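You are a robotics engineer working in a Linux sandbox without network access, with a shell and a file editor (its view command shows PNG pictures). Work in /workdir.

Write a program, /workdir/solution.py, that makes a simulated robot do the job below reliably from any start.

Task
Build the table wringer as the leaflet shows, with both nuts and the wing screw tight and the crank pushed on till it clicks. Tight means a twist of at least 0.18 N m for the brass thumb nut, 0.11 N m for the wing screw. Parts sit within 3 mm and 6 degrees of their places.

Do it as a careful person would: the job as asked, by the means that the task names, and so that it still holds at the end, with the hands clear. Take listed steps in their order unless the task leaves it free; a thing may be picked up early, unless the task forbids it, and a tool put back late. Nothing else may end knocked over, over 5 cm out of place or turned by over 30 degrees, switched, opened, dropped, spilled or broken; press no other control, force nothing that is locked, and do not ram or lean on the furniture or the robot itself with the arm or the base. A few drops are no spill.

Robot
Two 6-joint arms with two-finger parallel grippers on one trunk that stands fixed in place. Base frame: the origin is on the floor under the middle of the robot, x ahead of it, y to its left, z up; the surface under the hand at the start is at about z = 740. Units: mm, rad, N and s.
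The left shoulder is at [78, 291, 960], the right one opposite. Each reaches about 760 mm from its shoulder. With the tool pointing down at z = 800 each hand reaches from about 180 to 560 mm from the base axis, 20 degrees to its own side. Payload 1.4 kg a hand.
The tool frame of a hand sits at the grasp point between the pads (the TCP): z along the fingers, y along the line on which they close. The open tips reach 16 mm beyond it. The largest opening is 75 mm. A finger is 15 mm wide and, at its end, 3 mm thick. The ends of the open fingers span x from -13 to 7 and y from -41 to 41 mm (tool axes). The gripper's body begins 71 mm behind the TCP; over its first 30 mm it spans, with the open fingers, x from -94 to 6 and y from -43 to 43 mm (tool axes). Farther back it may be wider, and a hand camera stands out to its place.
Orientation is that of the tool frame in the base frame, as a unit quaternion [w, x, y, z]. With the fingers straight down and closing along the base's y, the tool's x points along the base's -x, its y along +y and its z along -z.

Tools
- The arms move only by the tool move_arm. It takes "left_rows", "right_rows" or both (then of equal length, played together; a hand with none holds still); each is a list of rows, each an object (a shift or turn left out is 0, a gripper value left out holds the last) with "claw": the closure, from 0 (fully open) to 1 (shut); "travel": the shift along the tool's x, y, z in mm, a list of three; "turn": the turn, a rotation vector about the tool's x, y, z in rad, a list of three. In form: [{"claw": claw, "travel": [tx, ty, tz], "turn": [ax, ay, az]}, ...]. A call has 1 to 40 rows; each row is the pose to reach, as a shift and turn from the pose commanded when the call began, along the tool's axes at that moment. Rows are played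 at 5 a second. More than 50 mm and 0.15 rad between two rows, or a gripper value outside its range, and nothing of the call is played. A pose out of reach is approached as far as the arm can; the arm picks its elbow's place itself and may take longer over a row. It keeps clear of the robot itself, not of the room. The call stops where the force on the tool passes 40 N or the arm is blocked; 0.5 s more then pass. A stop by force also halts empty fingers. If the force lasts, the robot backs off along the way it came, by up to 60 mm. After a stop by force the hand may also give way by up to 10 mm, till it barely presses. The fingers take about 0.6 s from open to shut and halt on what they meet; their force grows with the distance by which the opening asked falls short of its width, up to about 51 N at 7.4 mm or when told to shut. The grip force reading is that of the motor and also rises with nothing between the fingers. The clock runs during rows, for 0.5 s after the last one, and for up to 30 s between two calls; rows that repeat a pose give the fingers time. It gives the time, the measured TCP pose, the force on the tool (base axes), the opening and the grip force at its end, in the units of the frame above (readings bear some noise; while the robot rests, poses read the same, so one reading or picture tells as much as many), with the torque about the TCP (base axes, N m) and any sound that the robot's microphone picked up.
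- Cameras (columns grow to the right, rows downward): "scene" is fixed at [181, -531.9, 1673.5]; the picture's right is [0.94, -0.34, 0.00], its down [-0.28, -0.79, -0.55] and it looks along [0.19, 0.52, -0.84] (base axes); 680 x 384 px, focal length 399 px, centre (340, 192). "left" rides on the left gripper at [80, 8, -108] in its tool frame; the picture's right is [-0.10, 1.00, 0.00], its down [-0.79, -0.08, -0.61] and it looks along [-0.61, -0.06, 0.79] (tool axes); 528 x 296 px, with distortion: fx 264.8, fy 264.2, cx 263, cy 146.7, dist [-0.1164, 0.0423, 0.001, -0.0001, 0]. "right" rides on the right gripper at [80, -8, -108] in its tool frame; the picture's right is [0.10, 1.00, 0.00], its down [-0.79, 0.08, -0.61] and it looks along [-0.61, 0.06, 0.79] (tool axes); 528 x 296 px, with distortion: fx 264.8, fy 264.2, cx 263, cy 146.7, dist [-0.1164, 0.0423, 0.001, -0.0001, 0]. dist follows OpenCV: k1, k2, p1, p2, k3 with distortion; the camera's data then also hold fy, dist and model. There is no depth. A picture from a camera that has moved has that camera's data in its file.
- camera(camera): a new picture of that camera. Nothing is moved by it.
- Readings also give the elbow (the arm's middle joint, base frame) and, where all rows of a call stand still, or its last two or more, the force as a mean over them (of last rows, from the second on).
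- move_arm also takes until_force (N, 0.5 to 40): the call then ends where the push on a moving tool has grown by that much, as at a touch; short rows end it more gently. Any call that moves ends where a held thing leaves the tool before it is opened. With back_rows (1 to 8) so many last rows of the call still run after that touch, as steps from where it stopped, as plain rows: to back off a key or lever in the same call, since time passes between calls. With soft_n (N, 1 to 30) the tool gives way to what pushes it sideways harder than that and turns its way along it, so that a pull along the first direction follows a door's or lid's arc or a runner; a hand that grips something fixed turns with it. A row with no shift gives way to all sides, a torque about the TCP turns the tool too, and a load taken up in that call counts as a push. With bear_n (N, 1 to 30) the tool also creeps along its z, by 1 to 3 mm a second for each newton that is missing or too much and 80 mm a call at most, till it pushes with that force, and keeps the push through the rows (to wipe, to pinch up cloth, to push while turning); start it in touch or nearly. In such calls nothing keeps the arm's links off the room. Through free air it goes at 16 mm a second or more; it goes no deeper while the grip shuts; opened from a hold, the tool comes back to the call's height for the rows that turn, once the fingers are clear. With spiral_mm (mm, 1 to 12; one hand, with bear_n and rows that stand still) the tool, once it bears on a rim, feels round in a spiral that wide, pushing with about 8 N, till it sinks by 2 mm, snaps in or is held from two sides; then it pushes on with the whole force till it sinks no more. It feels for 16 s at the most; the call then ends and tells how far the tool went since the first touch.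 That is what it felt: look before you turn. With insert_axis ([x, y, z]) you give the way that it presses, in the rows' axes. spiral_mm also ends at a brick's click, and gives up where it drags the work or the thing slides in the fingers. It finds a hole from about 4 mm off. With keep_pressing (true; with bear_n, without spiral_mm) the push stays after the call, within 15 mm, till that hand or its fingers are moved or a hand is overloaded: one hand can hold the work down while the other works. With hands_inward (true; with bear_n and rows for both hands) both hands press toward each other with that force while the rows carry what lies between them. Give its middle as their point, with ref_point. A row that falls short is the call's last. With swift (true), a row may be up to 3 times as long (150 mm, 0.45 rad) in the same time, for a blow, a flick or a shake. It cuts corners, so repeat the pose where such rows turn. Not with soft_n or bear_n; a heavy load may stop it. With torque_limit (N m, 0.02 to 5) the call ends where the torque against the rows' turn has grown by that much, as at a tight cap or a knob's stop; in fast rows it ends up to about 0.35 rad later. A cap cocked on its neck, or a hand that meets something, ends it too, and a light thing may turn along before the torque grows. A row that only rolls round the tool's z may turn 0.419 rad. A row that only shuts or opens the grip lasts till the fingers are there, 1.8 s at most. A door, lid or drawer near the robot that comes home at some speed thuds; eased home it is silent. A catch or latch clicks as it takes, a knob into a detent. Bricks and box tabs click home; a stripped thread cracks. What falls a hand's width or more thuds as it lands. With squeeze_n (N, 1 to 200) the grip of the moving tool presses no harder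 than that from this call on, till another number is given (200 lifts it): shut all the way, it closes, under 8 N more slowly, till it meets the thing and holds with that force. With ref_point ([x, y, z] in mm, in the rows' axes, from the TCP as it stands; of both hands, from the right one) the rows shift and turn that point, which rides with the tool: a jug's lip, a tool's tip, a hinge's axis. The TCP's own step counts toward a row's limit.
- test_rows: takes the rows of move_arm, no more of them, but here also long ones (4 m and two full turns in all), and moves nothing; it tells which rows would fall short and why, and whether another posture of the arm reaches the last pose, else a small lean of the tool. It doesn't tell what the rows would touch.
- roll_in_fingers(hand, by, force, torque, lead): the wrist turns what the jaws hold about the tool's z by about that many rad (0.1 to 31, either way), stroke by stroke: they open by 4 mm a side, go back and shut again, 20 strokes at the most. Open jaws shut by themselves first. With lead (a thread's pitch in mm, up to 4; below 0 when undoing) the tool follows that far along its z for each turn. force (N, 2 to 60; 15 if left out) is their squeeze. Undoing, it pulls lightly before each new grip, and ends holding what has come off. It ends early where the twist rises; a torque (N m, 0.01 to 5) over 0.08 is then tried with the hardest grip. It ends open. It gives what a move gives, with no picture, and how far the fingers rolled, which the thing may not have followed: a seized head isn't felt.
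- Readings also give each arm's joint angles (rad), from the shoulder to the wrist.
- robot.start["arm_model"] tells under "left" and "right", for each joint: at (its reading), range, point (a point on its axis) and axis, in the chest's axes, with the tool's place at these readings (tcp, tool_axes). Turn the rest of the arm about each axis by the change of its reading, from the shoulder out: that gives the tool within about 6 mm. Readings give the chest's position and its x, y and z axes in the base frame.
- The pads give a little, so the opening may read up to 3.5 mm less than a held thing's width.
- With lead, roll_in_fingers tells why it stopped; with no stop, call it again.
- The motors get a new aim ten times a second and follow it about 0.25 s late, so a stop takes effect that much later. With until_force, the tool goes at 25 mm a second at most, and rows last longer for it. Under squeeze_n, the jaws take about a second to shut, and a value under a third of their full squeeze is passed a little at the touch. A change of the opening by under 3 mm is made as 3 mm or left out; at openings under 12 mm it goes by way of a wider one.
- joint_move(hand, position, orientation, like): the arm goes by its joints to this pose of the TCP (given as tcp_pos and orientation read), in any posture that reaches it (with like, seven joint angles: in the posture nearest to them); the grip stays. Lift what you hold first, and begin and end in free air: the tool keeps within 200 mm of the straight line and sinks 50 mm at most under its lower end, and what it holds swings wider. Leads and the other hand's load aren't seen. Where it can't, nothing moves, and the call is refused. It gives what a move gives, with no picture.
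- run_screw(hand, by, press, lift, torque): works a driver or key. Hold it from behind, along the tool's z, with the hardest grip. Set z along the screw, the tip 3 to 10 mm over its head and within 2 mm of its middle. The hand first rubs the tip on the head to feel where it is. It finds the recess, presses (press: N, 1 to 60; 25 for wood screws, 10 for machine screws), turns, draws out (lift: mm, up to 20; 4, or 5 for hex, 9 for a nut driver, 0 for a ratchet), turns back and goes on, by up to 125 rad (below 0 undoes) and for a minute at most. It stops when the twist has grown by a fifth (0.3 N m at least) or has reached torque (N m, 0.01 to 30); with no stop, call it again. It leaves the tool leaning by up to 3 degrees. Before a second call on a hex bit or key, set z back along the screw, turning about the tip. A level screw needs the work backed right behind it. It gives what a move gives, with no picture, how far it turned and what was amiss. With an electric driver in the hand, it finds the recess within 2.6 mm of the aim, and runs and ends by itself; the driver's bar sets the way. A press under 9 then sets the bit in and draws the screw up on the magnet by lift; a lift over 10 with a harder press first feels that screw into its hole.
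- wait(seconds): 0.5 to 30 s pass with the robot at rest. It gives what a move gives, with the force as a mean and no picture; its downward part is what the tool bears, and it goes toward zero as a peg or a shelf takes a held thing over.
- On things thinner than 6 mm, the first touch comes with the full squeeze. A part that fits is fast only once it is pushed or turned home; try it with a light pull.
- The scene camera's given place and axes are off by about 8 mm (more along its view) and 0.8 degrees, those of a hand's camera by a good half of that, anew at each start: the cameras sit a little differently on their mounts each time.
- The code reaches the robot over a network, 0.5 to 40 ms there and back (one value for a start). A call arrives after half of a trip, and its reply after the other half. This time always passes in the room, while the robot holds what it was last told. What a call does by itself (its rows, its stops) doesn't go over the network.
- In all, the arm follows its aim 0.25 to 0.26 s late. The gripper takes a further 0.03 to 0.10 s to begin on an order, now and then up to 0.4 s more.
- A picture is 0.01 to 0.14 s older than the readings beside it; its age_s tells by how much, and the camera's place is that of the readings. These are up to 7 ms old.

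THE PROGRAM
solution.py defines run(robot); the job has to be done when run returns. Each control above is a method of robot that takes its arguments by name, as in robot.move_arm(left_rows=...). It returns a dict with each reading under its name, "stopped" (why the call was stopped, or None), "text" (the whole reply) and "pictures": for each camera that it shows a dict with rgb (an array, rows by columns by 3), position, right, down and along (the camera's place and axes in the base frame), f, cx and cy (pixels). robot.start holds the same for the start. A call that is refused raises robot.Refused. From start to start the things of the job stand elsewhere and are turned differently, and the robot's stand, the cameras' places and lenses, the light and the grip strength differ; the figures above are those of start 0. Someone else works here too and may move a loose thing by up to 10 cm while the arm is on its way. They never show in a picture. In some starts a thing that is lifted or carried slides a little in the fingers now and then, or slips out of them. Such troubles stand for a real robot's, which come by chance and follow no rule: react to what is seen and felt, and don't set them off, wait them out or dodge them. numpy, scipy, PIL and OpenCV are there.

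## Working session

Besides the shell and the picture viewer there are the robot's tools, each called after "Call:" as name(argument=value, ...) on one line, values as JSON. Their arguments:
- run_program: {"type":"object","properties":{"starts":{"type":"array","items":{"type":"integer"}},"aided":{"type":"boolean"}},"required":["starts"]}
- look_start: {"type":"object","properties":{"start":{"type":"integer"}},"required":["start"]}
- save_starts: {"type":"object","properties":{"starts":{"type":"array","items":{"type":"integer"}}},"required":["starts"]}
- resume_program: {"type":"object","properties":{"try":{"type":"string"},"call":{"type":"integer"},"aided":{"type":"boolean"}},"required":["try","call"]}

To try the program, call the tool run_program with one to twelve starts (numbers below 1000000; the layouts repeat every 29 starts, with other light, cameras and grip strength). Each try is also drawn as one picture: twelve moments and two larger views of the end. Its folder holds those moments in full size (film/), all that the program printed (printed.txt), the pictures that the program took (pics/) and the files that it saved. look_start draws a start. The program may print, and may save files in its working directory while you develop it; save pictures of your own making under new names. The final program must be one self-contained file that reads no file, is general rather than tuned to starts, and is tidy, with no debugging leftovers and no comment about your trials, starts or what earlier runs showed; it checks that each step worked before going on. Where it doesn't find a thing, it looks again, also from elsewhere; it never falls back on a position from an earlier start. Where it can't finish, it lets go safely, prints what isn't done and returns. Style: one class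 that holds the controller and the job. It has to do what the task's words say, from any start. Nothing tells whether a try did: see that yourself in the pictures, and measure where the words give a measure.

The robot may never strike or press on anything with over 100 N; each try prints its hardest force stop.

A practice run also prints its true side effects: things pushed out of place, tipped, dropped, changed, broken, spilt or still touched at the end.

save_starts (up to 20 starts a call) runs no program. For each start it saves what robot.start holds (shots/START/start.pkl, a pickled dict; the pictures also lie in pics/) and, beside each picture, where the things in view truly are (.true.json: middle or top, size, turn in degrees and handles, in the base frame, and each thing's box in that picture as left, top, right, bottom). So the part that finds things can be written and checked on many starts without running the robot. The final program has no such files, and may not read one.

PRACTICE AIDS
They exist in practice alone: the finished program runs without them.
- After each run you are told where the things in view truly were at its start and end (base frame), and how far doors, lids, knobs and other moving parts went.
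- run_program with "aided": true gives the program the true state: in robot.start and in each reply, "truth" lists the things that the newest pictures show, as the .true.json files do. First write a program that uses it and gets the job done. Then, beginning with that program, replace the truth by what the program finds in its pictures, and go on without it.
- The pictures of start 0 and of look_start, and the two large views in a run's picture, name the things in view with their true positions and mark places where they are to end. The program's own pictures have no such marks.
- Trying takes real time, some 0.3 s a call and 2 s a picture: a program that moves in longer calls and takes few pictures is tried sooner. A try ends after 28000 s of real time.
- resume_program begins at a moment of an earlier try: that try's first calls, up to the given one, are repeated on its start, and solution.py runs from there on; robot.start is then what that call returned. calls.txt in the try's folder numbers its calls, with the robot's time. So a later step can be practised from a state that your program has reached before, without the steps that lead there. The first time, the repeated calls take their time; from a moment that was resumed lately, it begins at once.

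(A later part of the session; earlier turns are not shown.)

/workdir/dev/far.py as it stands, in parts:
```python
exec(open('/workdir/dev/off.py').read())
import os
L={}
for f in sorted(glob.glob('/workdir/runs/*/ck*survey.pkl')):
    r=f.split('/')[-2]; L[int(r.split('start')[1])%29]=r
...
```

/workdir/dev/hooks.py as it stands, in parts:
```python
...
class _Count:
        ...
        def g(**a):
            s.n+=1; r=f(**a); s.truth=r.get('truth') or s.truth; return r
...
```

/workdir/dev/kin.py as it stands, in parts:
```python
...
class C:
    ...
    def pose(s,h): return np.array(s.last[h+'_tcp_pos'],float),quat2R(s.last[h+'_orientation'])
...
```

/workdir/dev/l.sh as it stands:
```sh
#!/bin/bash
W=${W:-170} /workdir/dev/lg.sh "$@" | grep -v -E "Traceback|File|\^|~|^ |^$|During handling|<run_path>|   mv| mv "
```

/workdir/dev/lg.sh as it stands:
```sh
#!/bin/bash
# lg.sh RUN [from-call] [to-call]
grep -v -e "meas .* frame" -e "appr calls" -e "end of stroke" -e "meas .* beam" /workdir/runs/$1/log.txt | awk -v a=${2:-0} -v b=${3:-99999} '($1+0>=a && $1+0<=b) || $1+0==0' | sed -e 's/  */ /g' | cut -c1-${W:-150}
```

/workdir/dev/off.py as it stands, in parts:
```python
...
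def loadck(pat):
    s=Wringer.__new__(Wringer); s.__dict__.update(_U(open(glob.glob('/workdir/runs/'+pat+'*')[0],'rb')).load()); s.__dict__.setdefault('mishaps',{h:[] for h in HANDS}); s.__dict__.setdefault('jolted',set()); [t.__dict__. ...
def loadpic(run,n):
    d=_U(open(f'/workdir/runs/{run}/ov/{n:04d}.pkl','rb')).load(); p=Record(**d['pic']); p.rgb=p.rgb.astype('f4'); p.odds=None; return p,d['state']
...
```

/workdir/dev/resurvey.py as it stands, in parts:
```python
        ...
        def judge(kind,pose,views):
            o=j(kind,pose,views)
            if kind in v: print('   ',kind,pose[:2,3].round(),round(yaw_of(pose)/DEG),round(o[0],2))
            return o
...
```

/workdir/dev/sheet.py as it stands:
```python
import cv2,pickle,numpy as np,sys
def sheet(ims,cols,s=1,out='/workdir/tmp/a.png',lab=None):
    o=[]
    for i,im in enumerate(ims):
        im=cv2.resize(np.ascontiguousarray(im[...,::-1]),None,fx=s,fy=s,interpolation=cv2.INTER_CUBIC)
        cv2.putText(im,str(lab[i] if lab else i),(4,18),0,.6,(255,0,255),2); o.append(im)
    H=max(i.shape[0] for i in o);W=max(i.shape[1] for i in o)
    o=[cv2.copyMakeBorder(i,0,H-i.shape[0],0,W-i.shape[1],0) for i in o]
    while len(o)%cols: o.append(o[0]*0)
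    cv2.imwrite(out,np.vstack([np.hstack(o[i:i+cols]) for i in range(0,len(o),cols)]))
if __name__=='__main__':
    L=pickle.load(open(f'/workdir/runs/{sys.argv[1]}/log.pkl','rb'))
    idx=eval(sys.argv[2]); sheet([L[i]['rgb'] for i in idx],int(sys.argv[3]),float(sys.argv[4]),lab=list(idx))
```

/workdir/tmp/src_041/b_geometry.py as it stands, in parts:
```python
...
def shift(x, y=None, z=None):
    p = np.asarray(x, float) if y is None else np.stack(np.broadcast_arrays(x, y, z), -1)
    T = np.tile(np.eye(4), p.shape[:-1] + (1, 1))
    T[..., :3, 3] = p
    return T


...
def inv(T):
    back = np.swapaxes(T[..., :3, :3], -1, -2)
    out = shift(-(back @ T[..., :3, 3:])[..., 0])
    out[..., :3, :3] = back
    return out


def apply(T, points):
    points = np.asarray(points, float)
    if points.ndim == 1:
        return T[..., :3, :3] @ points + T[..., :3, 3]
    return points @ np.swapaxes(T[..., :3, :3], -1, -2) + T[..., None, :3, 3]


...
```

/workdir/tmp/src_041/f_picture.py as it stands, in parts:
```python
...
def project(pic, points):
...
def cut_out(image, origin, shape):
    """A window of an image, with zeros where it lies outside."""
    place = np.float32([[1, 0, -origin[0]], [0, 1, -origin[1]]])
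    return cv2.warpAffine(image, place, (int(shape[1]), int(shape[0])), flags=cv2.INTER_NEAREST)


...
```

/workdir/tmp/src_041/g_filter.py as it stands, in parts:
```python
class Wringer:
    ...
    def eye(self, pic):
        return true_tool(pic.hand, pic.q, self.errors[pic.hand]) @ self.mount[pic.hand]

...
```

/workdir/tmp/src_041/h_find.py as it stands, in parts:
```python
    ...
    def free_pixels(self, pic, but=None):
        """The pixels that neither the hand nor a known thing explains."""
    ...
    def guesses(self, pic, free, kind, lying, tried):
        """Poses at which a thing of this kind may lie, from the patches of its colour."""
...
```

View /workdir/tmp/a.png

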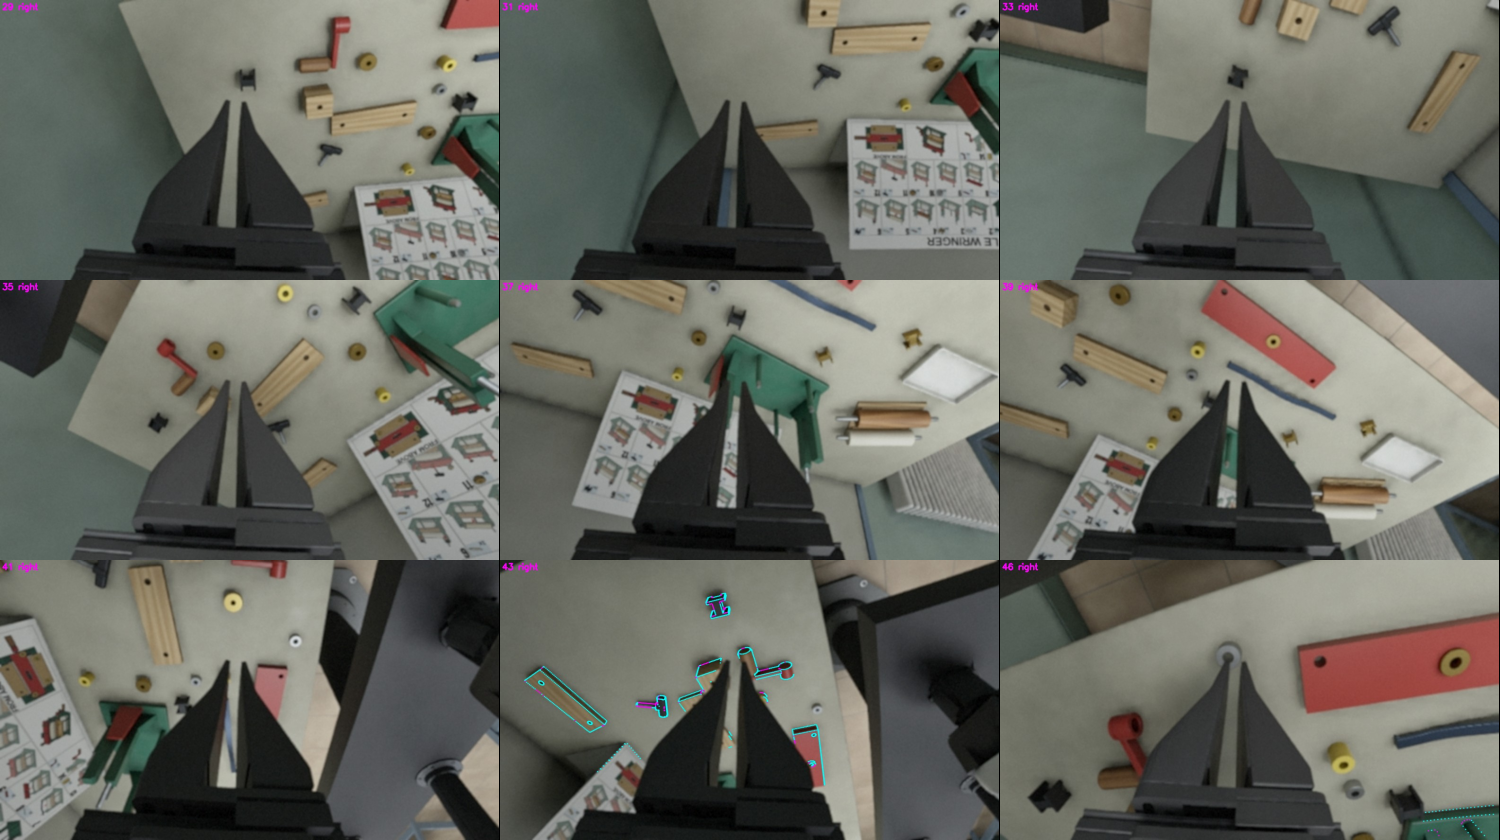

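```bash
cd /workdir; sed -n 235,328p src/f_picture.py; cat dev/hooks.py
```

```text
    "steel": ((-0.02, 0.02, -0.85), (-0.03, 0.06, -0.35), (-0.02, 0.11, 0.1)),
    "hole": ((0.1, -0.05, -2.2), (0.2, -0.35, -1.5), (0, 0, -1.3)),
    "white": ((0, 0.07, 0.42), (0.01, 0.03, 0.25), (0, 0.1, 0.14)),
    "paper": ((0, 0.08, 0.35), (0, 0.06, 0.1)),
}


def colour_odds(pic, ground):
    """For each stuff, a map of how much likelier it is than the table.

    `ground` marks the pixels that should mostly show the table."""
    logs = np.log(cv2.GaussianBlur(pic.rgb, (0, 0), 0.7) + 8)
    tone = np.stack([logs[..., 0] - logs[..., 1], logs[..., 2] - logs[..., 1], logs.mean(2)], -1)
    rows, columns = np.mgrid[:pic.size[1], :pic.size[0]]
    u, v = (columns - pic.centre[0]) / 264, (rows - pic.centre[1]) / 264
    terms = np.stack([1 + 0 * u, u, v, u * u + v * v], -1).astype("f4")
    pick = (ground if ground.sum() > 2000 else ~pic.hidden) & (rows % 3 == 0) & (columns % 3 == 0)
    tones, rows = tone[pick], terms[pick]
    slack = np.array([0.025, 0.03, 0.15])
    seeds = tones[::max(len(tones) // 80, 1)]
    alike = norm((tones - seeds[:, None]) / slack) < 1.2
    table = np.r_[[seeds[alike.sum(1).argmax()]], np.zeros((3, 3))]
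    for _ in range(4):
        good = norm((tones - rows @ table) / slack) < 1.5
        A = rows[good]
        table = np.linalg.solve(A.T @ A + np.diag([1e-6, 10, 10, 10]), A.T @ tones[good])
    tone -= terms @ table.astype("f4")

    def likeness(mean, spread):
        return np.exp(-0.5 * (((tone - np.float32(mean)) / np.float32(spread)) ** 2).sum(-1))

    likes = {stuff: np.max([likeness(c, (0.05 + 0.2 * abs(c[0]), 0.06 + 0.18 * abs(c[1]),
                                         0.3 if c[2] < 0.05 else 0.17)) for c in colours], 0)
             for stuff, colours in COLOURS.items()}
    bare = np.maximum(3 * likeness((0, 0, 0), (0.035, 0.04, 0.1)),
                      0.7 * likeness((0, -0.03, -0.3), (0.04, 0.05, 0.2)))
    rest = np.log(bare + 0.02 + 0.12 * np.max(list(likes.values()), 0))
    return {stuff: np.clip(np.log(like + 0.02) - rest, -2, 2) for stuff, like in likes.items()}


def paint(pic, model, T, border=0):
    """A small image of the model's piece numbers (-1 for none), and its place in the picture."""
    order = np.argsort(-norm(apply(T, model.middles)))
    hulls = {}
    for k in order:
        corners = model.pieces[k].corners
        if model.radii[k] > 120:
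            corners = np.concatenate([corners + (c - corners) * f for c in corners
                                      for f in (0, 0.25, 0.5)])
        points = apply(T, corners)
        points = points[points[:, 2] > 15]
        if len(points) > 2:
            hulls[k] = np.clip(project(pic, points), -150, pic.size + 150)
    if not hulls:
        return np.full((1, 1), -1, "i2"), np.array([-99, -99])
    pixels = np.concatenate(list(hulls.values()))
    origin = np.floor(pixels.min(0)).astype(int) - border
    image = np.full(np.ceil(pixels.max(0) - origin).astype(int)[::-1] + border + 1, -1, "i2")
    for k, hull in hulls.items():
        hull = hull - origin
        hull -= 0.35 * unit(hull - hull.mean(0))
        cv2.fillConvexPoly(image, cv2.convexHull((8 * hull).round().astype("i4")), int(k), shift=3)
    return image, origin


def cut_out(image, origin, shape):
    """A window of an image, with zeros where it lies outside."""
    place = np.float32([[1, 0, -origin[0]], [0, 1, -origin[1]]])
    return cv2.warpAffine(image, place, (int(shape[1]), int(shape[0])), flags=cv2.INTER_NEAREST)


def match_colours(pic, free, model, T, window):
    """Slides a model over the picture's free pixels, by up to `window`, to where its colours are.

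    Gives the pose there, the summed and the mean odds, and the share of it that is in sight."""
    image, origin = paint(pic, model, T, 4)
    stuffs, body = model.stuffs[image], (image >= 0).astype("f4")
    corner, shape = origin - window, np.add(image.shape, 2 * window)
    free = cut_out(free, corner, shape)
    rim = cv2.dilate(body, np.ones((9, 9))) - cv2.dilate(body, np.ones((3, 3)))
    gain = np.zeros((2 * window + 1,) * 2, "f4")
    for stuff in set(model.stuffs) & set(COLOURS):
        odds = cut_out(pic.odds[stuff], corner, shape) * free
        gain += cv2.matchTemplate(odds, (stuffs == stuff).astype("f4"), cv2.TM_CCORR)
        if stuff == model.stuffs[0] and stuff != "steel":
            gain -= cv2.matchTemplate(np.maximum(odds, 0), rim, cv2.TM_CCORR)
    row, column = np.unravel_index(gain.argmax(), gain.shape)
    area = (free[row:row + image.shape[0], column:column + image.shape[1]] * body).sum()
    middle = origin + np.array(image.shape[::-1]) / 2
    a, b = unit(ray(pic, [middle, middle + (column - window, row - window)]))
    return Record(T=twist(np.r_[0, 0, 0, np.cross(a, b)]) @ T, gain=gain.max(), area=area,
                  colour=gain.max() / max(area, 20), sight=area / max(body.sum(), 1))


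# development hooks, appended to the concatenated source
import pickle as _pk, time as _t, os as _os, traceback as _tb, glob as _glob
np.set_printoptions(suppress=True,precision=1,linewidth=200)
class _Count:
    def __init__(s,r,n): s._r=r; s.n=n; s.Refused=r.Refused; s.start=r.start; s.truth=None
    def __getattr__(s,k):
        f=getattr(s._r,k)
        def g(**a):
            s.n+=1; r=f(**a); s.truth=r.get('truth') or s.truth; return r
        return g
class _P(_pk.Pickler):
    def persistent_id(s,o):
        if isinstance(o,Record):
            for k,m in SHAPES.items():
                if o is m: return k
            for i,st in enumerate(STEPS):
                for j,m in enumerate(st):
                    if o is m: return (i,j)
class _U(_pk.Unpickler):
    def persistent_load(s,k): return SHAPES[k] if isinstance(k,str) else STEPS[k[0]][k[1]]
def LOG(*a):
    with open('log.txt','a') as f: print(*a,file=f)
def dd(T): v=untwist(T); return f'{v[:3]} {v[3:]/DEG}'
class Dev(Wringer):
    def __init__(s,robot,ck=None):
        s.npic=0; s.last=None
        if ck:
            s.__dict__.update(_U(open(ck,'rb')).load()); s.robot=_Count(robot,s.n); s.npic=0; s.__dict__.setdefault('clicked',False); s.__dict__.setdefault('bearable',POOR); s.__dict__.setdefault('mishaps',{h:[] for h in HANDS})
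            for t in s.things: t.__dict__.setdefault('sits',bool(t.seat)); t.__dict__.setdefault('unsure',False); t.__dict__.setdefault('snags',0)
            s.__dict__.setdefault('jolted',set())
        else: super().__init__(_Count(robot,0))
        s.t0=_t.process_time()
    def log(s,*a): LOG(f"{s.robot.n} {s.reply['time']:.0f}s",*a)
    def ck(s,name):
        s.n=s.robot.n; d={k:v for k,v in s.__dict__.items() if k not in('robot','last')}; d['reply']={k:v for k,v in s.reply.items() if k not in('pictures',)}
        _P(open(f'ck{s.n:04d}_{name}.pkl','wb')).dump(d); s.log('CK',name,f'cpu {_t.process_time()-s.t0:.0f} rss {__import__("resource").getrusage(0).ru_maxrss//1024}')
    def call(s,c,**a):
        r=super().call(c,**a); t=r['text'].split('head pan')[0]
        if r['stopped'] or c!='move_arm' or 'reach' in t or 'hear' in t or 'sound' in t.lower(): s.log('  >',c,'|',' '.join(l for l in t.split('\n') if not l.startswith(('left_','right_','chest','time:','left j','right j')))[:260])
        return r
    def flush(s):
        pic=s.last
        if pic is None: return
        s.last=None; im=cv2.resize((255*(pic.rgb/255.)**.8).astype('u1'),None,fx=2,fy=2,interpolation=cv2.INTER_CUBIC)
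        for f in pic.fits:
            if f.count:
                for u,ok in zip(f.uv,f.edges.found): cv2.circle(im,tuple((((u+.5)*2-.5)*16).astype(int)),12,(0,255,255) if ok else (255,0,255),-1,cv2.LINE_AA,4)
        cv2.putText(im,f'{pic.n} {pic.hand}',(4,20),0,.6,(255,0,255),2); _os.makedirs('ov',exist_ok=True); cv2.imwrite(f'ov/{pic.n:04d}.jpg',im[...,::-1],[1,90])
        _P(open(f'ov/{pic.n:04d}.pkl','wb')).dump(dict(pic={**{k:v for k,v in vars(pic).items() if k not in('odds','fits','rgb')},'rgb':pic.rgb.astype('u1')},state=pic.state))
    def snap(s): 
        import copy
        return dict(things=[copy.copy(t) for t in s.things],errors=copy.deepcopy(s.errors),cov=s.cov.astype('f4'),mount=s.mount,seen_at=dict(s.seen_at),truth=s.robot.truth)
    def look(s,h):
        s.flush(); p=super().look(h); p.fits=[]; p.n=s.robot.n; p.state=s.snap(); s.last=p; return p
    def note(s,pic,f):
        if f.count: f.uv=project(pic,apply(f.T,f.edges.points)); pic.fits.append(f)
    def measure(s,pic,th,*a,**k):
        T0=inv(s.eye(pic))@th.pose; f=super().measure(pic,th,*a,**k); s.note(pic,f)
        if s.table is not None: s.log(f'  meas {pic.n} {th.kind} share {f.share:.2f} n {f.count:.0f} sur {f.surprise:.0f} {"" if f.good else "BAD"}',dd(inv(T0)@f.T))
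        return f
    def check_load(s,h,pic,*a,**k):
        th=s.load[h]; g=th.gripped; f=super().check_load(h,pic,*a,**k); s.note(pic,f); s.log(f'  load {pic.n} {th.kind} share {f.share:.2f} n {f.count:.0f} w {s.width(h)}',dd(th.held@inv(g))); return f
    def plan(s,th,goal,*a,**k):
        t=_t.process_time(); L=super().plan(th,goal,*a,**k); g=GRIPS[th.kind]
        for l in L:
            k=norm((g.poses-l.grip).reshape(-1,16)).argmin(); s.log(f'PLAN {th.kind} {l.hand} cost {l.cost:.1f} tilt {g.tilts[k]} lean {g.leans[k]} at',apply(l.grip,[0,0,9]),l.start.pose[:3,3],'->',l.end.poses[l.last][:3,3],f'cpu {_t.process_time()-t:.1f}')
        return L
    def approach(s,h,T,*a,**k):
        n=s.robot.n; r=super().approach(h,T,*a,**k); s.log(f'  appr calls {s.robot.n-n} miss',(s.tool(h)-T)[:3,3],'F',s.reply[h+'_force']); return r
    def route(s,h,g,*a,**k):
        t=_t.process_time(); r=super().route(h,g,*a,**k); t=_t.process_time()-t
        if t>1 or r is None: s.log(f'  route cpu {t:.1f} rows',None if r is None else len(r))
        return r
    def go(s,h,g,*a,**k):
        super().go(h,g,*a,**k); m=(s.reading(h)-s.order[h])[:3,3]
        if norm(m[:2])>7 or abs(m[2])>10: s.log('  ARRIVAL',h,m)
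    def tug(s,th,hold):
        h,T=hold.hand,hold.tool; p=th.pose[:3,3].copy(); s.log('TUG',th.kind,h,p,'z',(100*T[:3,2]).round(),'y',(100*T[:3,1]).round(),'reach',round(float(s.reach(h,T)),3),'tip',apply(inv(th.pose)@T,[1,0,16])); s.verb=1
        try: super().tug(th,hold)
        finally: s.verb=0
        s.log('  tugged to',th.pose[:3,3])
    def swing(s,e,a,h,g,w):
        want=s.frame.pose@swinging(e,a,1.); s.log('SWING',e,round(a/DEG),h,w,dd(g)); super().swing(e,a,h,g,w); s.log('  frame',s.frame.pose[:2,3],round(yaw_of(s.frame.pose)/DEG),'miss',dd(inv(want)@s.frame.pose)); s.ck('swing')
    def walks(s,*b):
        W=super().walks(*b); s.log('walks',len(W),*[(round(float(w.cost),1),[(int(e),round(a/DEG)) for e,a in w.swings],[t.kind for t in w.in_way],w.pose[:2,3].round(),round(yaw_of(w.pose)/DEG)) for w in W[:1]]); return W
    def move(s,h,*a,**k):
        r=super().move(h,*a,**k)
        if getattr(s,'verb',0): s.log('    mv',dd(inv(s.order[h])@s.reading(h)),'dz',round((s.reading(h)-s.order[h])[2,3],1),'F',s.reply[h+'_force'],s.reply[h+'_torque'],s.width(h))
        return r
    def gauge(s,pic,th,hs):
        global seek
        o=seek; F=[]
        def sk(*a,**k): F.append(o(*a,**k)); return F[-1]
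        seek=sk; h=super().gauge(pic,th,hs); seek=o
        f=max(F,key=lambda f:f.share*(f.count>=12)); s.note(pic,f)
        s.log(f'  GAUGE {pic.n} {th.kind}',*h,' '.join(f'{f.share:.2f}/{f.count:.0f}' for f in F[:5]),untwist(inv(s.frame.pose@th.seat.pose)@s.eye(pic)@f.T)[3:]/DEG); return h
    def advance(s,leg,*a,**k):
        r=super().advance(leg,*a,**k); s.trace=getattr(s,'trace',[])+[s.offset(leg)]; return r
    def creep(s,leg,ax,mm,*a,**k):
        s.trace=[s.offset(leg)]; r=super().creep(leg,ax,mm,*a,**k); s.log(f'  creep to {mm:.1f}',r,' '.join('%.1f,%.1f,%.1f'%tuple(o) for o in s.trace[:1]+s.trace[1:][-5:]),'F',s.reply[leg.hand+'_force']); return r
    def feel(s,leg,*a,**k): o=s.offset(leg); r=super().feel(leg,*a,**k); s.log('  FEEL',r,o,s.offset(leg),s.reply[leg.hand+'_force']); return r
    def recover(s):
        if any(s.load.values()) or any(t.lost for t in s.things): s.log('RECOVER')
        super().recover()
    def set_fingers(s,h,o,**k):
        if k.get('squeeze_n')==200: s.log('    end of stroke tq',s.reply[h+'_torque'][2],'F',s.reply[h+'_force'],s.width(h))
        super().set_fingers(h,o,**k)
        if o==0 and not k: s.log('  shut',s.width(h),s.reply[h+'_force'])
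    def install(s,sp):
        s.log('INSTALL',sp.kind,sp.pose[:3,3])
        try: super().install(sp)
        except Setback as e: s.log('SETBACK',e); raise
        s.ck(sp.kind.replace(' ','')); s.done=getattr(s,'done',0)+1
    def job(s,upto=99):
        if s.frame is None: s.learn_cameras(); s.survey(); s.ck('survey')
        if not any(t.seat for t in s.things): s.persist(s.place_frame); s.ck('placed')
        L=[sp for st in STEPS for sp in st]; n=sum(bool(t.seat) for t in s.things)
        for sp in L[n-getattr(s,'redo',0):upto]: s.persist(s.install,sp)
        s.log('DONE'); s.withdraw(); print('BUILT')
    def next_walk(s):
        t=_t.process_time()
        try: return super().next_walk()
        finally: s.log(f'next_walk cpu {_t.process_time()-t:.0f}')
    def dump(s):
        for t in s.things: s.log('   ',t.kind,apply(t.pose,t.model.middle),round(yaw_of(t.pose)/DEG),'lost' if t.lost else '')
def run(robot):
    ck=None
    if robot.start['time']>0: ck=min(CK,key=lambda f:abs(_U(open(f,'rb')).load()['reply']['time']-robot.start['time']))
    assert ck or robot.start['time']==0
    s=Dev(robot,ck)
    try: script(s)
    except Exception: LOG(_tb.format_exc()); print('CRASH',_tb.format_exc().strip().split(chr(10))[-1]); s.ck('crash')
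    s.flush()
```

```bash
cd /workdir; cat src/e_parts.py; ls dev; df -h /workdir | tail -1; du -sh runs
```

```text
# ---------------------------------------------------------------------------------------------
# The wringer. Its x runs along the rollers to the crank, its front is at -y. The origin of each
# part is in the middle of its underside; that of a roller, crank or screw is on its axis.

SIGNS = (1, -1)
STUDS = ((100.0, -16.5), (-100.0, 16.5))
PIN_X, PIN_Y = 60.0, 57.6


def frame_shape():
    pieces = [box(-124.6, 115, -69.3, 69.3, 3, 13.6, "green"),
              prism([(-24, 13.6), (24, 13.6), (14, 99.6), (-14, 99.6)], "x", -123, -119.4, "red")]
    for stud in STUDS:
        pieces += [rod(stud, "z", 175.5, 215.8, 3.7, "steel"),
                   rod(stud, "z", 215.8, 219.5, 3.7, "steel", 2.2)]
    for s in SIGNS:
        pieces.append(prism([(-49.3, 13.6), (49.3, 13.6), (26.6, 58), (-26.6, 58)], "x",
                            s * 92.5, s * 107.5, "green"))
        for t in SIGNS:
            pin, tip = (s * PIN_X, t * PIN_Y), 93.3 if t > 0 else 112.3
            post = [(6.9, 58), (26.6, 58), (26.6, 175.5), (10.8, 175.5), (6.9, 169.8)]
            pieces += [prism([(t * y, z) for y, z in post], "x", s * 92.5, s * 107.5, "green"),
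                       rod(pin, "z", 13.6, 87.9, 5.6, "green"), rod(pin, "z", 87.9, tip, 4, "steel"),
                       rod(pin, "z", tip, tip + 5.4, 4, "steel", 2.8)]
    return solid(pieces, 4)


def slider_shape(x, y, core, prongs, stuff):
    """A bearing or pressure block: a core between two flanges, each with two prongs."""
    pieces = [box(-8.95, 8.95, -5.55, 5.55, *core, stuff)]
    for s in SIGNS:
        pieces.append(box(s * 8.95, s * x, -y, y, *core, stuff))
        pieces += [box(s * 8.95, s * x, t * 7.25, t * y, *prongs, stuff) for t in SIGNS]
    return solid(pieces, 1.5)


def pan_shape():
    floor = [(s * x, t * y) for s, t, order in ((1, 1, 1), (-1, 1, -1), (-1, -1, 1), (1, -1, -1))
             for x, y in ((88.8, 45), (84, 49.9))[::order]]
    pieces = [prism(floor, "z", 0, 2, "white")]
    for s in SIGNS:
        for low, high, stuff in ((0, 19.9, "wall"), (19.9, 20, "rim")):
            pieces += [box(-84, 84, s * 47.2, s * 49.9, low, high, stuff),
                       box(s * 86.1, s * 88.8, -45, 45, low, high, stuff)]
    return solid(pieces, 4)


def roller_shape(long_end, stuff):
    return solid([rod((0, 0), "x", -85.4, 85.4, 22, stuff), rod((0, 0), "x", -115.6, -85.4, 6, "steel"),
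                  rod((0, 0), "x", 85.4, long_end, 6, "steel")])


def spring_shape():
    bow = ((0, 20.6), (20, 19.2), (45, 13.6), (80, 8.3), (117.8, 8.3))
    pieces = [box(s * 115.3, s * 117.8, -6, 6, 0, 5.8, "blue") for s in SIGNS]
    pieces += [prism([(s * a, b), (s * c, d), (s * c, d - 2.5), (s * a, b - 2.5)], "y", -6, 6, "blue")
               for s in SIGNS for (a, b), (c, d) in zip(bow, bow[1:])]
    return solid(pieces)


def screw_shape():
    wing = [box(-23.9, 23.9, -2.3, 2.3, 44.13, 59.57, "black"),
            box(-23.9, 23.9, -5.57, 5.57, 47.4, 56.3, "black")]
    wing += [rod((s * 2.3, z), "x", -22.9, 22.9, 3.3, "black") for s in SIGNS for z in (47.4, 56.3)]
    return solid(wing + [rod((0, 0), "z", 40.3, 57.5, 7.8, "black"), rod((0, 0), "z", 2, 40.3, 3.85, "steel"),
                         rod((0, 0), "z", 0, 2, 2.3, "steel", 3.85)], 1.5, rocking=5 * DEG)


def crank_shape():
    return solid([rod((0, 0), "x", 0, 21.4, 11.7, "red"), rod((0, 0), "x", -0.02, 0.01, 6.9, "hole"),
                  box(12.1, 18.7, 9, 65.4, -7.4, 7.4, "red"),
                  rod((60, 0), "x", 18.7, 25.7, 5, "beech", 12), rod((60, 0), "x", 25.7, 66, 12, "beech"),
                  rod((60, 0), "x", 66, 69, 12, "beech", 10.5)], 2)


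SHAPES = {
    "frame": frame_shape(),
    "pan": pan_shape(),
    "bearing": slider_shape(12.6, 14, (0, 15.8), (15.8, 21.3), "brass"),
    "wooden roller": roller_shape(137, "beech"),
    "top roller": roller_shape(115.6, "white"),
    "block": slider_shape(12.4, 13.6, (7.3, 25.9), (0, 7.3), "black"),
    "spring": spring_shape(),
    "beam": solid([box(-114, 114, -27, 27, 0, 16, "red"), rod((0, 0), "z", 16, 20.1, 10.4, "brass"),
                   hole((0, 0), 20.1, 4.45)] + [hole(stud, 16, 4.45) for stud in STUDS]),
    "collar": solid([rod((0, 0), "z", 0, 12, 9.5, "steel"), hole((0, 0), 12, 4.3)], 1.5),
    "nut": solid([rod((0, 0), "z", 5.2, 17, 13.35, "brass"), hole((0, 0), 17, 4.15)], 1.5),
    "screw": screw_shape(),
    "board": solid([box(-80, 80, -25, 25, 0, 12, "wood")]
                   + [hole((s * PIN_X, 0), 12, 4.7) for s in SIGNS]),
    "guide": solid([rod((0, 0), "z", 0, 22, 10.1, "yellow"), hole((0, 0), 22, 4.4)], 1.5),
    "crank": crank_shape(),
    "holder": solid([box(-21.7, 21.7, -21.7, 21.7, 0, 37.5, "wood"), hole((0, 0), 37.5, 4.85)], 2),
    "cradle": solid([box(-82, 82, -72, 72, 0, 8, "wood")]
                    + [box(-75, 75, s * y - 3, s * y + 3, 8, 15, "wood")
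                       for s in SIGNS for y in (21, 61)], 4),
    "leaflet": solid([prism([(0, 5), (150, 265), (152, 264), (2, 4)], "y", -211, 211, "paper")], 8),
}
# The front of the robot's own beam, which may hide things from a hand's camera.
SHELF = solid([box(100, 157, y, y + 80, 800, 843, "black") for y in range(-400, 400, 80)], 40)
# How a thing lies on the table, where it does not stand on its origin; on what else it may lie.
LYING = {"wooden roller": shift(0, 0, 22), "top roller": shift(0, 0, 22), "crank": shift(0, 0, 11.9),
         "screw": shift(0, 40, 7.8) @ spin("x", 90 * DEG)}
FLIPPED_CRANK = LYING["crank"] @ spin("x", np.pi)
SUPPORTS = {"wooden roller": ("cradle", 8), "top roller": ("cradle", 8), "board": ("holder", 37.5)}
# Into how many like sectors a turn about the vertical divides; 0 for round things.
FOLDS = {"frame": 1, "wooden roller": 1, "screw": 1, "crank": 1, "leaflet": 1, "holder": 4,
         "collar": 0, "nut": 0, "guide": 0}


@lru_cache(None)
def skin(kind, step=9):
    """Points spread evenly over a thing."""
    model = SHAPES[kind]
    step = min(model.radius / 3, step)
    points = np.stack(grid(*(np.linspace(a, b, int((b - a) / step) + 2)
                             for a, b in zip(model.low, model.high))), 1)
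    return points[abs(distance(model, points) + step / 6) < step / 2]


__pycache__
allideal.sh
an3.py
bundle.py
cal0.py
cal1.py
clr.py
col.py
crops.py
det.py
dims.py
ed.py
far.py
feas.py
fixck.py
fm.py
fmap.py
fmap2.py
fmap3.py
fshow.py
gm.py
hooks.py
ideal.py
ins.py
kin.py
l.sh
lays.py
lf.py
lg.sh
map2.py
mix.py
mosaic.py
off.py
ovc.py
ovs.py
plot.py
pm.py
pm2.py
rect.py
resurvey.py
s1.py
s10.py
s11.py
s12.py
s13.py
s2.py
s3.py
s4.py
s5.py
s6.py
s7.py
s8.py
s9.py
sheet.py
t1.py
t21.py
t22.py
t23.py
t24.py
t30.py
tilt.py
top.py
vis.py
why.py
why2.py
wire.py
/dev/vda        252G   12G   71G  14% /
9.5G	runs
```

```bash
cd /workdir; cat dev/resurvey.py; cat > tmp/c214.py <<'E'
exec(open('/workdir/dev/off.py').read())
run='043_start214'
s=loadck(run+'/ck*survey')
for t in s.things: print(t.kind,t.pose[:3,3])
print(s.table)
s.things=[t for t in s.things if not(t.kind=='collar' and t.pose[1,3]>500)]
ims=[]
for n in (41,43,46,48,51,54):
    pic,st=loadpic(run,n)
    free=s.free_pixels(pic)
    G=list(s.guesses(pic,free,'collar',np.eye(4),[]))
    print(n,pic.hand,[(g[:2,3].round(),round(s.judge('collar',g,[(pic,free)])[0],2)) for g in G])
    T=inv(s.eye(pic))@shift(248,-226,740); u=project(pic,apply(T,[0,0,12])); print('  at',u)
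    if (u>0).all() and (u<pic.size).all():
        a=(u-25).astype(int)
        c=cut_out(pic.rgb.astype('u1'),a,(50,50)); o=cut_out(pic.odds['hole'],a,(50,50)); print(o.max(),(o>.3).sum())
        ims+=[cv2.resize(c,None,fx=6,fy=6,interpolation=cv2.INTER_NEAREST),cv2.resize(np.dstack([(o*60+128).astype('u1')]*3),None,fx=6,fy=6,interpolation=cv2.INTER_NEAREST)]
cv2.imwrite('tmp/a.png',np.hstack(ims)[...,::-1])
E
export OMP_NUM_THREADS=1; python3 tmp/c214.py
```

```text
from off import *
def resurvey(r,v=False):
    c=loadck(r+'/ck'); s=blank(); s.mount,s.given,s.lens=c.mount,c.given,c.lens; P=allpics(r)[:16]
    if v:
        j=s.judge
        def judge(kind,pose,views):
            o=j(kind,pose,views)
            if kind in v: print('   ',kind,pose[:2,3].round(),round(yaw_of(pose)/DEG),round(o[0],2))
            return o
        s.judge=judge
    t=time.time(); s.find_frame(P); s.collect(P); 
    return s,P,[s.missing(g) for g in GROUPS if s.missing(g)],round(time.time()-t)
if __name__=='__main__':
    s,P,m,t=resurvey(sys.argv[1],sys.argv[2:]); print(m,t); print([(t.kind,*t.pose[:2,3].round().tolist()) for t in s.things])
frame [568.34  27.92 740.  ]
leaflet [689.57 -69.59 740.  ]
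beam [286.89 -64.62 740.  ]
spring [362.13  13.79 740.  ]
wooden roller [513.52 337.25 770.  ]
pan [368.75 355.34 740.  ]
top roller [586.88 373.89 770.  ]
board [ 463.65 -268.15  740.  ]
board [ 711.89 -424.81  740.  ]
crank [ 277.19 -330.74  751.9 ]
guide [ 362.86 -158.62  740.  ]
guide [ 625.09 -161.34  740.  ]
holder [ 398.54 -377.1   740.  ]
bearing [341.66 206.74 740.  ]
nut [ 517.46 -144.53  740.  ]
nut [ 341.25 -294.43  740.  ]
block [448.66 -97.08 740.  ]
block [ 340.75 -489.03  740.  ]
screw [ 576.73 -368.08  747.8 ]
collar [ 417.19 -148.97  740.  ]
bearing [450.81  88.86 740.  ]
cradle [549.86 356.21 740.  ]
collar [158.   640.06 740.  ]
[[   0.02    1.   -644.21]
 [  -1.      0.    144.5 ]
 [  -0.     -1.   -638.97]]
41 right [(array([ 183., -333.]), np.float64(0.52)), (array([ 717., -281.]), np.float64(0.51))]
  at [307.35  87.61]
0.40516114 5
43 right [(array([ 185., -477.]), np.float64(0.62)), (array([ 339., -504.]), 0), (array([ 101., -365.]), np.float64(0.48)), (array([ 413., -401.]), 0), (array([ 297., -351.]), 0), (array([ 549., -358.]), 0)]
  at [332.12 160.09]
1.1452906 16
46 right []
  at [246.75 110.04]
1.9778734 555
48 right []
  at [ 3363.38 -2342.05]
51 right [(array([ 350., -489.]), 0), (array([ 136., -545.]), np.float64(0.61))]
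  at [-264.87 -892.32]
54 left [(array([175., 324.]), np.float64(0.47)), (array([132., 565.]), np.float64(0.36)), (array([108., 591.]), np.float64(0.37)), (array([181., 349.]), np.float64(0.6)), (array([133., 564.]), np.float64(0.36)), (array([140., 575.]), np.float64(0.36)), (array([153., 627.]), np.float64(0.85)), (array([154., 627.]), np.float64(0.65)), (array([164., 726.]), np.float64(0.56)), (array([163., 720.]), np.float64(0.55)), (array([399., 665.]), np.float64(0.79)), (array([427., 664.]), np.float64(0.77)), (array([433., 724.]), np.float64(0.82)), (array([445., 780.]), np.float64(0.73)), (array([462., 670.]), np.float64(0.73))]
  at [5.23e+09 7.24e+08]
```

View /workdir/tmp/a.png

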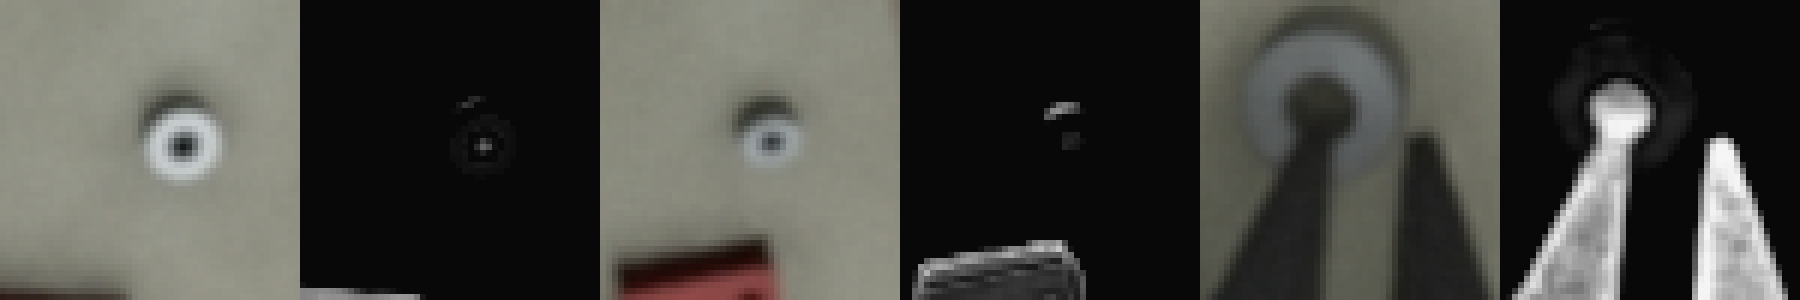

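```bash
cd /workdir; W=190 dev/l.sh 043_start222 | grep -v -E "creep|GAUGE|CK |next_walk|appr" | awk '$1<200' | grep -v -E "PLAN (pan|wooden|top)" | head -70
```

```text
44 57s walks 239 (5.0, [(-1, -45)], ['board', 'block'], array([411., 67.]), 66)
44 57s PLAN board right cost 2.0 tilt 10 lean 0 at [-0.1 0. 11. ] [ 425.3 -133.1 740. ] -> [ 340. -480. 740.] cpu 0.2
47 94s meas 47 board share 1.00 n 127 sur 0 [ 0.1 0. -0.4] [ 0.1 0. -0.1]
51 99s shut 49.1 [-0.6, -1.0, 5.2]
53 101s load 53 board share 0.90 n 126 w 49.1 [0.3 0. 0.1] [-0.1 -0.2 -0.3]
55 106s load 55 board share 0.92 n 126 w 49.1 [0.3 0.1 0.6] [-0.2 -0.4 -0.3]
60 112s meas 60 board share 1.00 n 128 sur 1 [ 3.2 -0. -0.3] [0. 0. 0.2]
60 112s PLAN block right cost 2.0 tilt 10 lean 0 at [ 0. 0. 21.] [337.6 -44.5 740. ] -> [ 370. -180. 740.] cpu 0.1
62 116s meas 62 block share 0.94 n 125 sur 1 [-1.2 0.5 0.6] [-0.1 0. -0.4]
66 122s shut 24.2 [-0.6, -1.2, 1.8]
68 123s load 68 block share 0.97 n 98 w 24.2 [-1.4 0. -0.7] [ 0.2 -0.4 0.1]
70 126s load 70 block share 0.96 n 99 w 24.2 [-1.5 0. -0.7] [ 0.2 -0.2 0. ]
75 132s meas 75 block share 0.79 n 123 sur 2 [-1.6 0.1 1.1] [-0.1 0.1 -0.9]
75 132s SWING -1 -45 right 15 [-100. 22.2 167.4] [107.3 107.3 -33.8]
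82 142s shut 15.9 [-10.1, -7.2, 0.8]
90 158s frame [409.6 79.8] 67 miss [11.3 6.8 0. ] [0. 0. 1.8]
90 158s PLAN guide left cost 2.0 tilt 10 lean 0 at [ 0.3 0. 13. ] [322.2 139.9 740. ] -> [340. 330. 740.] cpu 0.2
95 182s meas 95 guide share 0.95 n 74 sur 0 [0.6 0.2 0.3] [-0. -0. 0.]
98 186s shut 19.2 [0.0, 0.2, 3.1]
100 189s load 100 guide share 0.98 n 60 w 19.2 [-0.5 -0. 0.2] [0. 0.8 0. ]
103 196s load 103 guide share 1.00 n 61 w 19.2 [ 0.4 -0. 0.7] [-0. 1.7 0. ]
108 203s meas 108 guide share 0.97 n 84 sur 0 [ 0.1 -0.3 0.5] [ 0. -0.1 -0. ]
108 203s INSTALL pan [ 0. 0. 14.]
110 208s meas 110 pan share 0.97 n 570 sur 0 [ 0.7 -0.5 -0.3] [-0. -0. 0.1]
114 213s shut 2.6 [-0.7, 0.4, 3.0]
116 215s load 116 pan share 0.87 n 555 w 2.6 [ 0.7 0. -0.4] [ 0.3 -0. -0. ]
119 225s load 119 pan share 0.92 n 554 w 2.6 [ 1. -0.2 -0.1] [ 0.1 -0.1 -0. ]
124 230s load 124 pan share 0.93 n 554 w 2.6 [ 0.9 -0.2 -0.2] [ 0.2 -0.1 -0. ]
135 241s load 135 pan share 0.90 n 452 w 2.6 [ 0.7 -0.2 -0.2] [ 0.2 -0.1 -0. ]
151 257s load 151 pan share 0.78 n 229 w 2.6 [ 0.3 -0.2 0.8] [ 0.2 -0.5 -0.2]
163 269s INSTALL bearing [100. 0. 58.]
163 269s PLAN bearing left cost 8.0 tilt 30 lean 0 at [ 0. 0. 15.] [280.2 422.8 740. ] -> [447.7 172. 868. ] cpu 0.3
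167 279s meas 167 bearing share 0.89 n 132 sur 1 [-0.8 -1.3 -0.2] [-0. 0. -0.2]
170 284s shut 24.7 [-0.4, -0.1, 5.4]
172 286s load 172 bearing share 0.94 n 98 w 24.7 [ 0.1 -0. 0.4] [ 0.2 -1.1 0. ]
174 290s load 174 bearing share 0.93 n 103 w 24.7 [-0. -0. 0.2] [ 0.4 -0.2 0.1]
180 297s load 180 bearing share 0.93 n 105 w 24.7 [0. 0. 0.] [0.3 0.2 0.2]
194 312s INSTALL bearing [-100. 0. 58.]
194 312s PLAN bearing left cost 2.6 tilt 10 lean 0 at [ 0. 0. 15.] [558.7 288.6 740. ] -> [340. -90. 740.] cpu 0.4
194 312s PLAN bearing right cost 4.3 tilt -30 lean 0 at [ 0. 0. 15.] [340. -90. 740.] -> [371.5 -12.7 858. ] cpu 0.4
194 312s route cpu 1.2 rows None
197 319s meas 197 bearing share 0.97 n 129 sur 0 [-0.2 -0.7 -0.7] [ 0. 0. -0.2]
```

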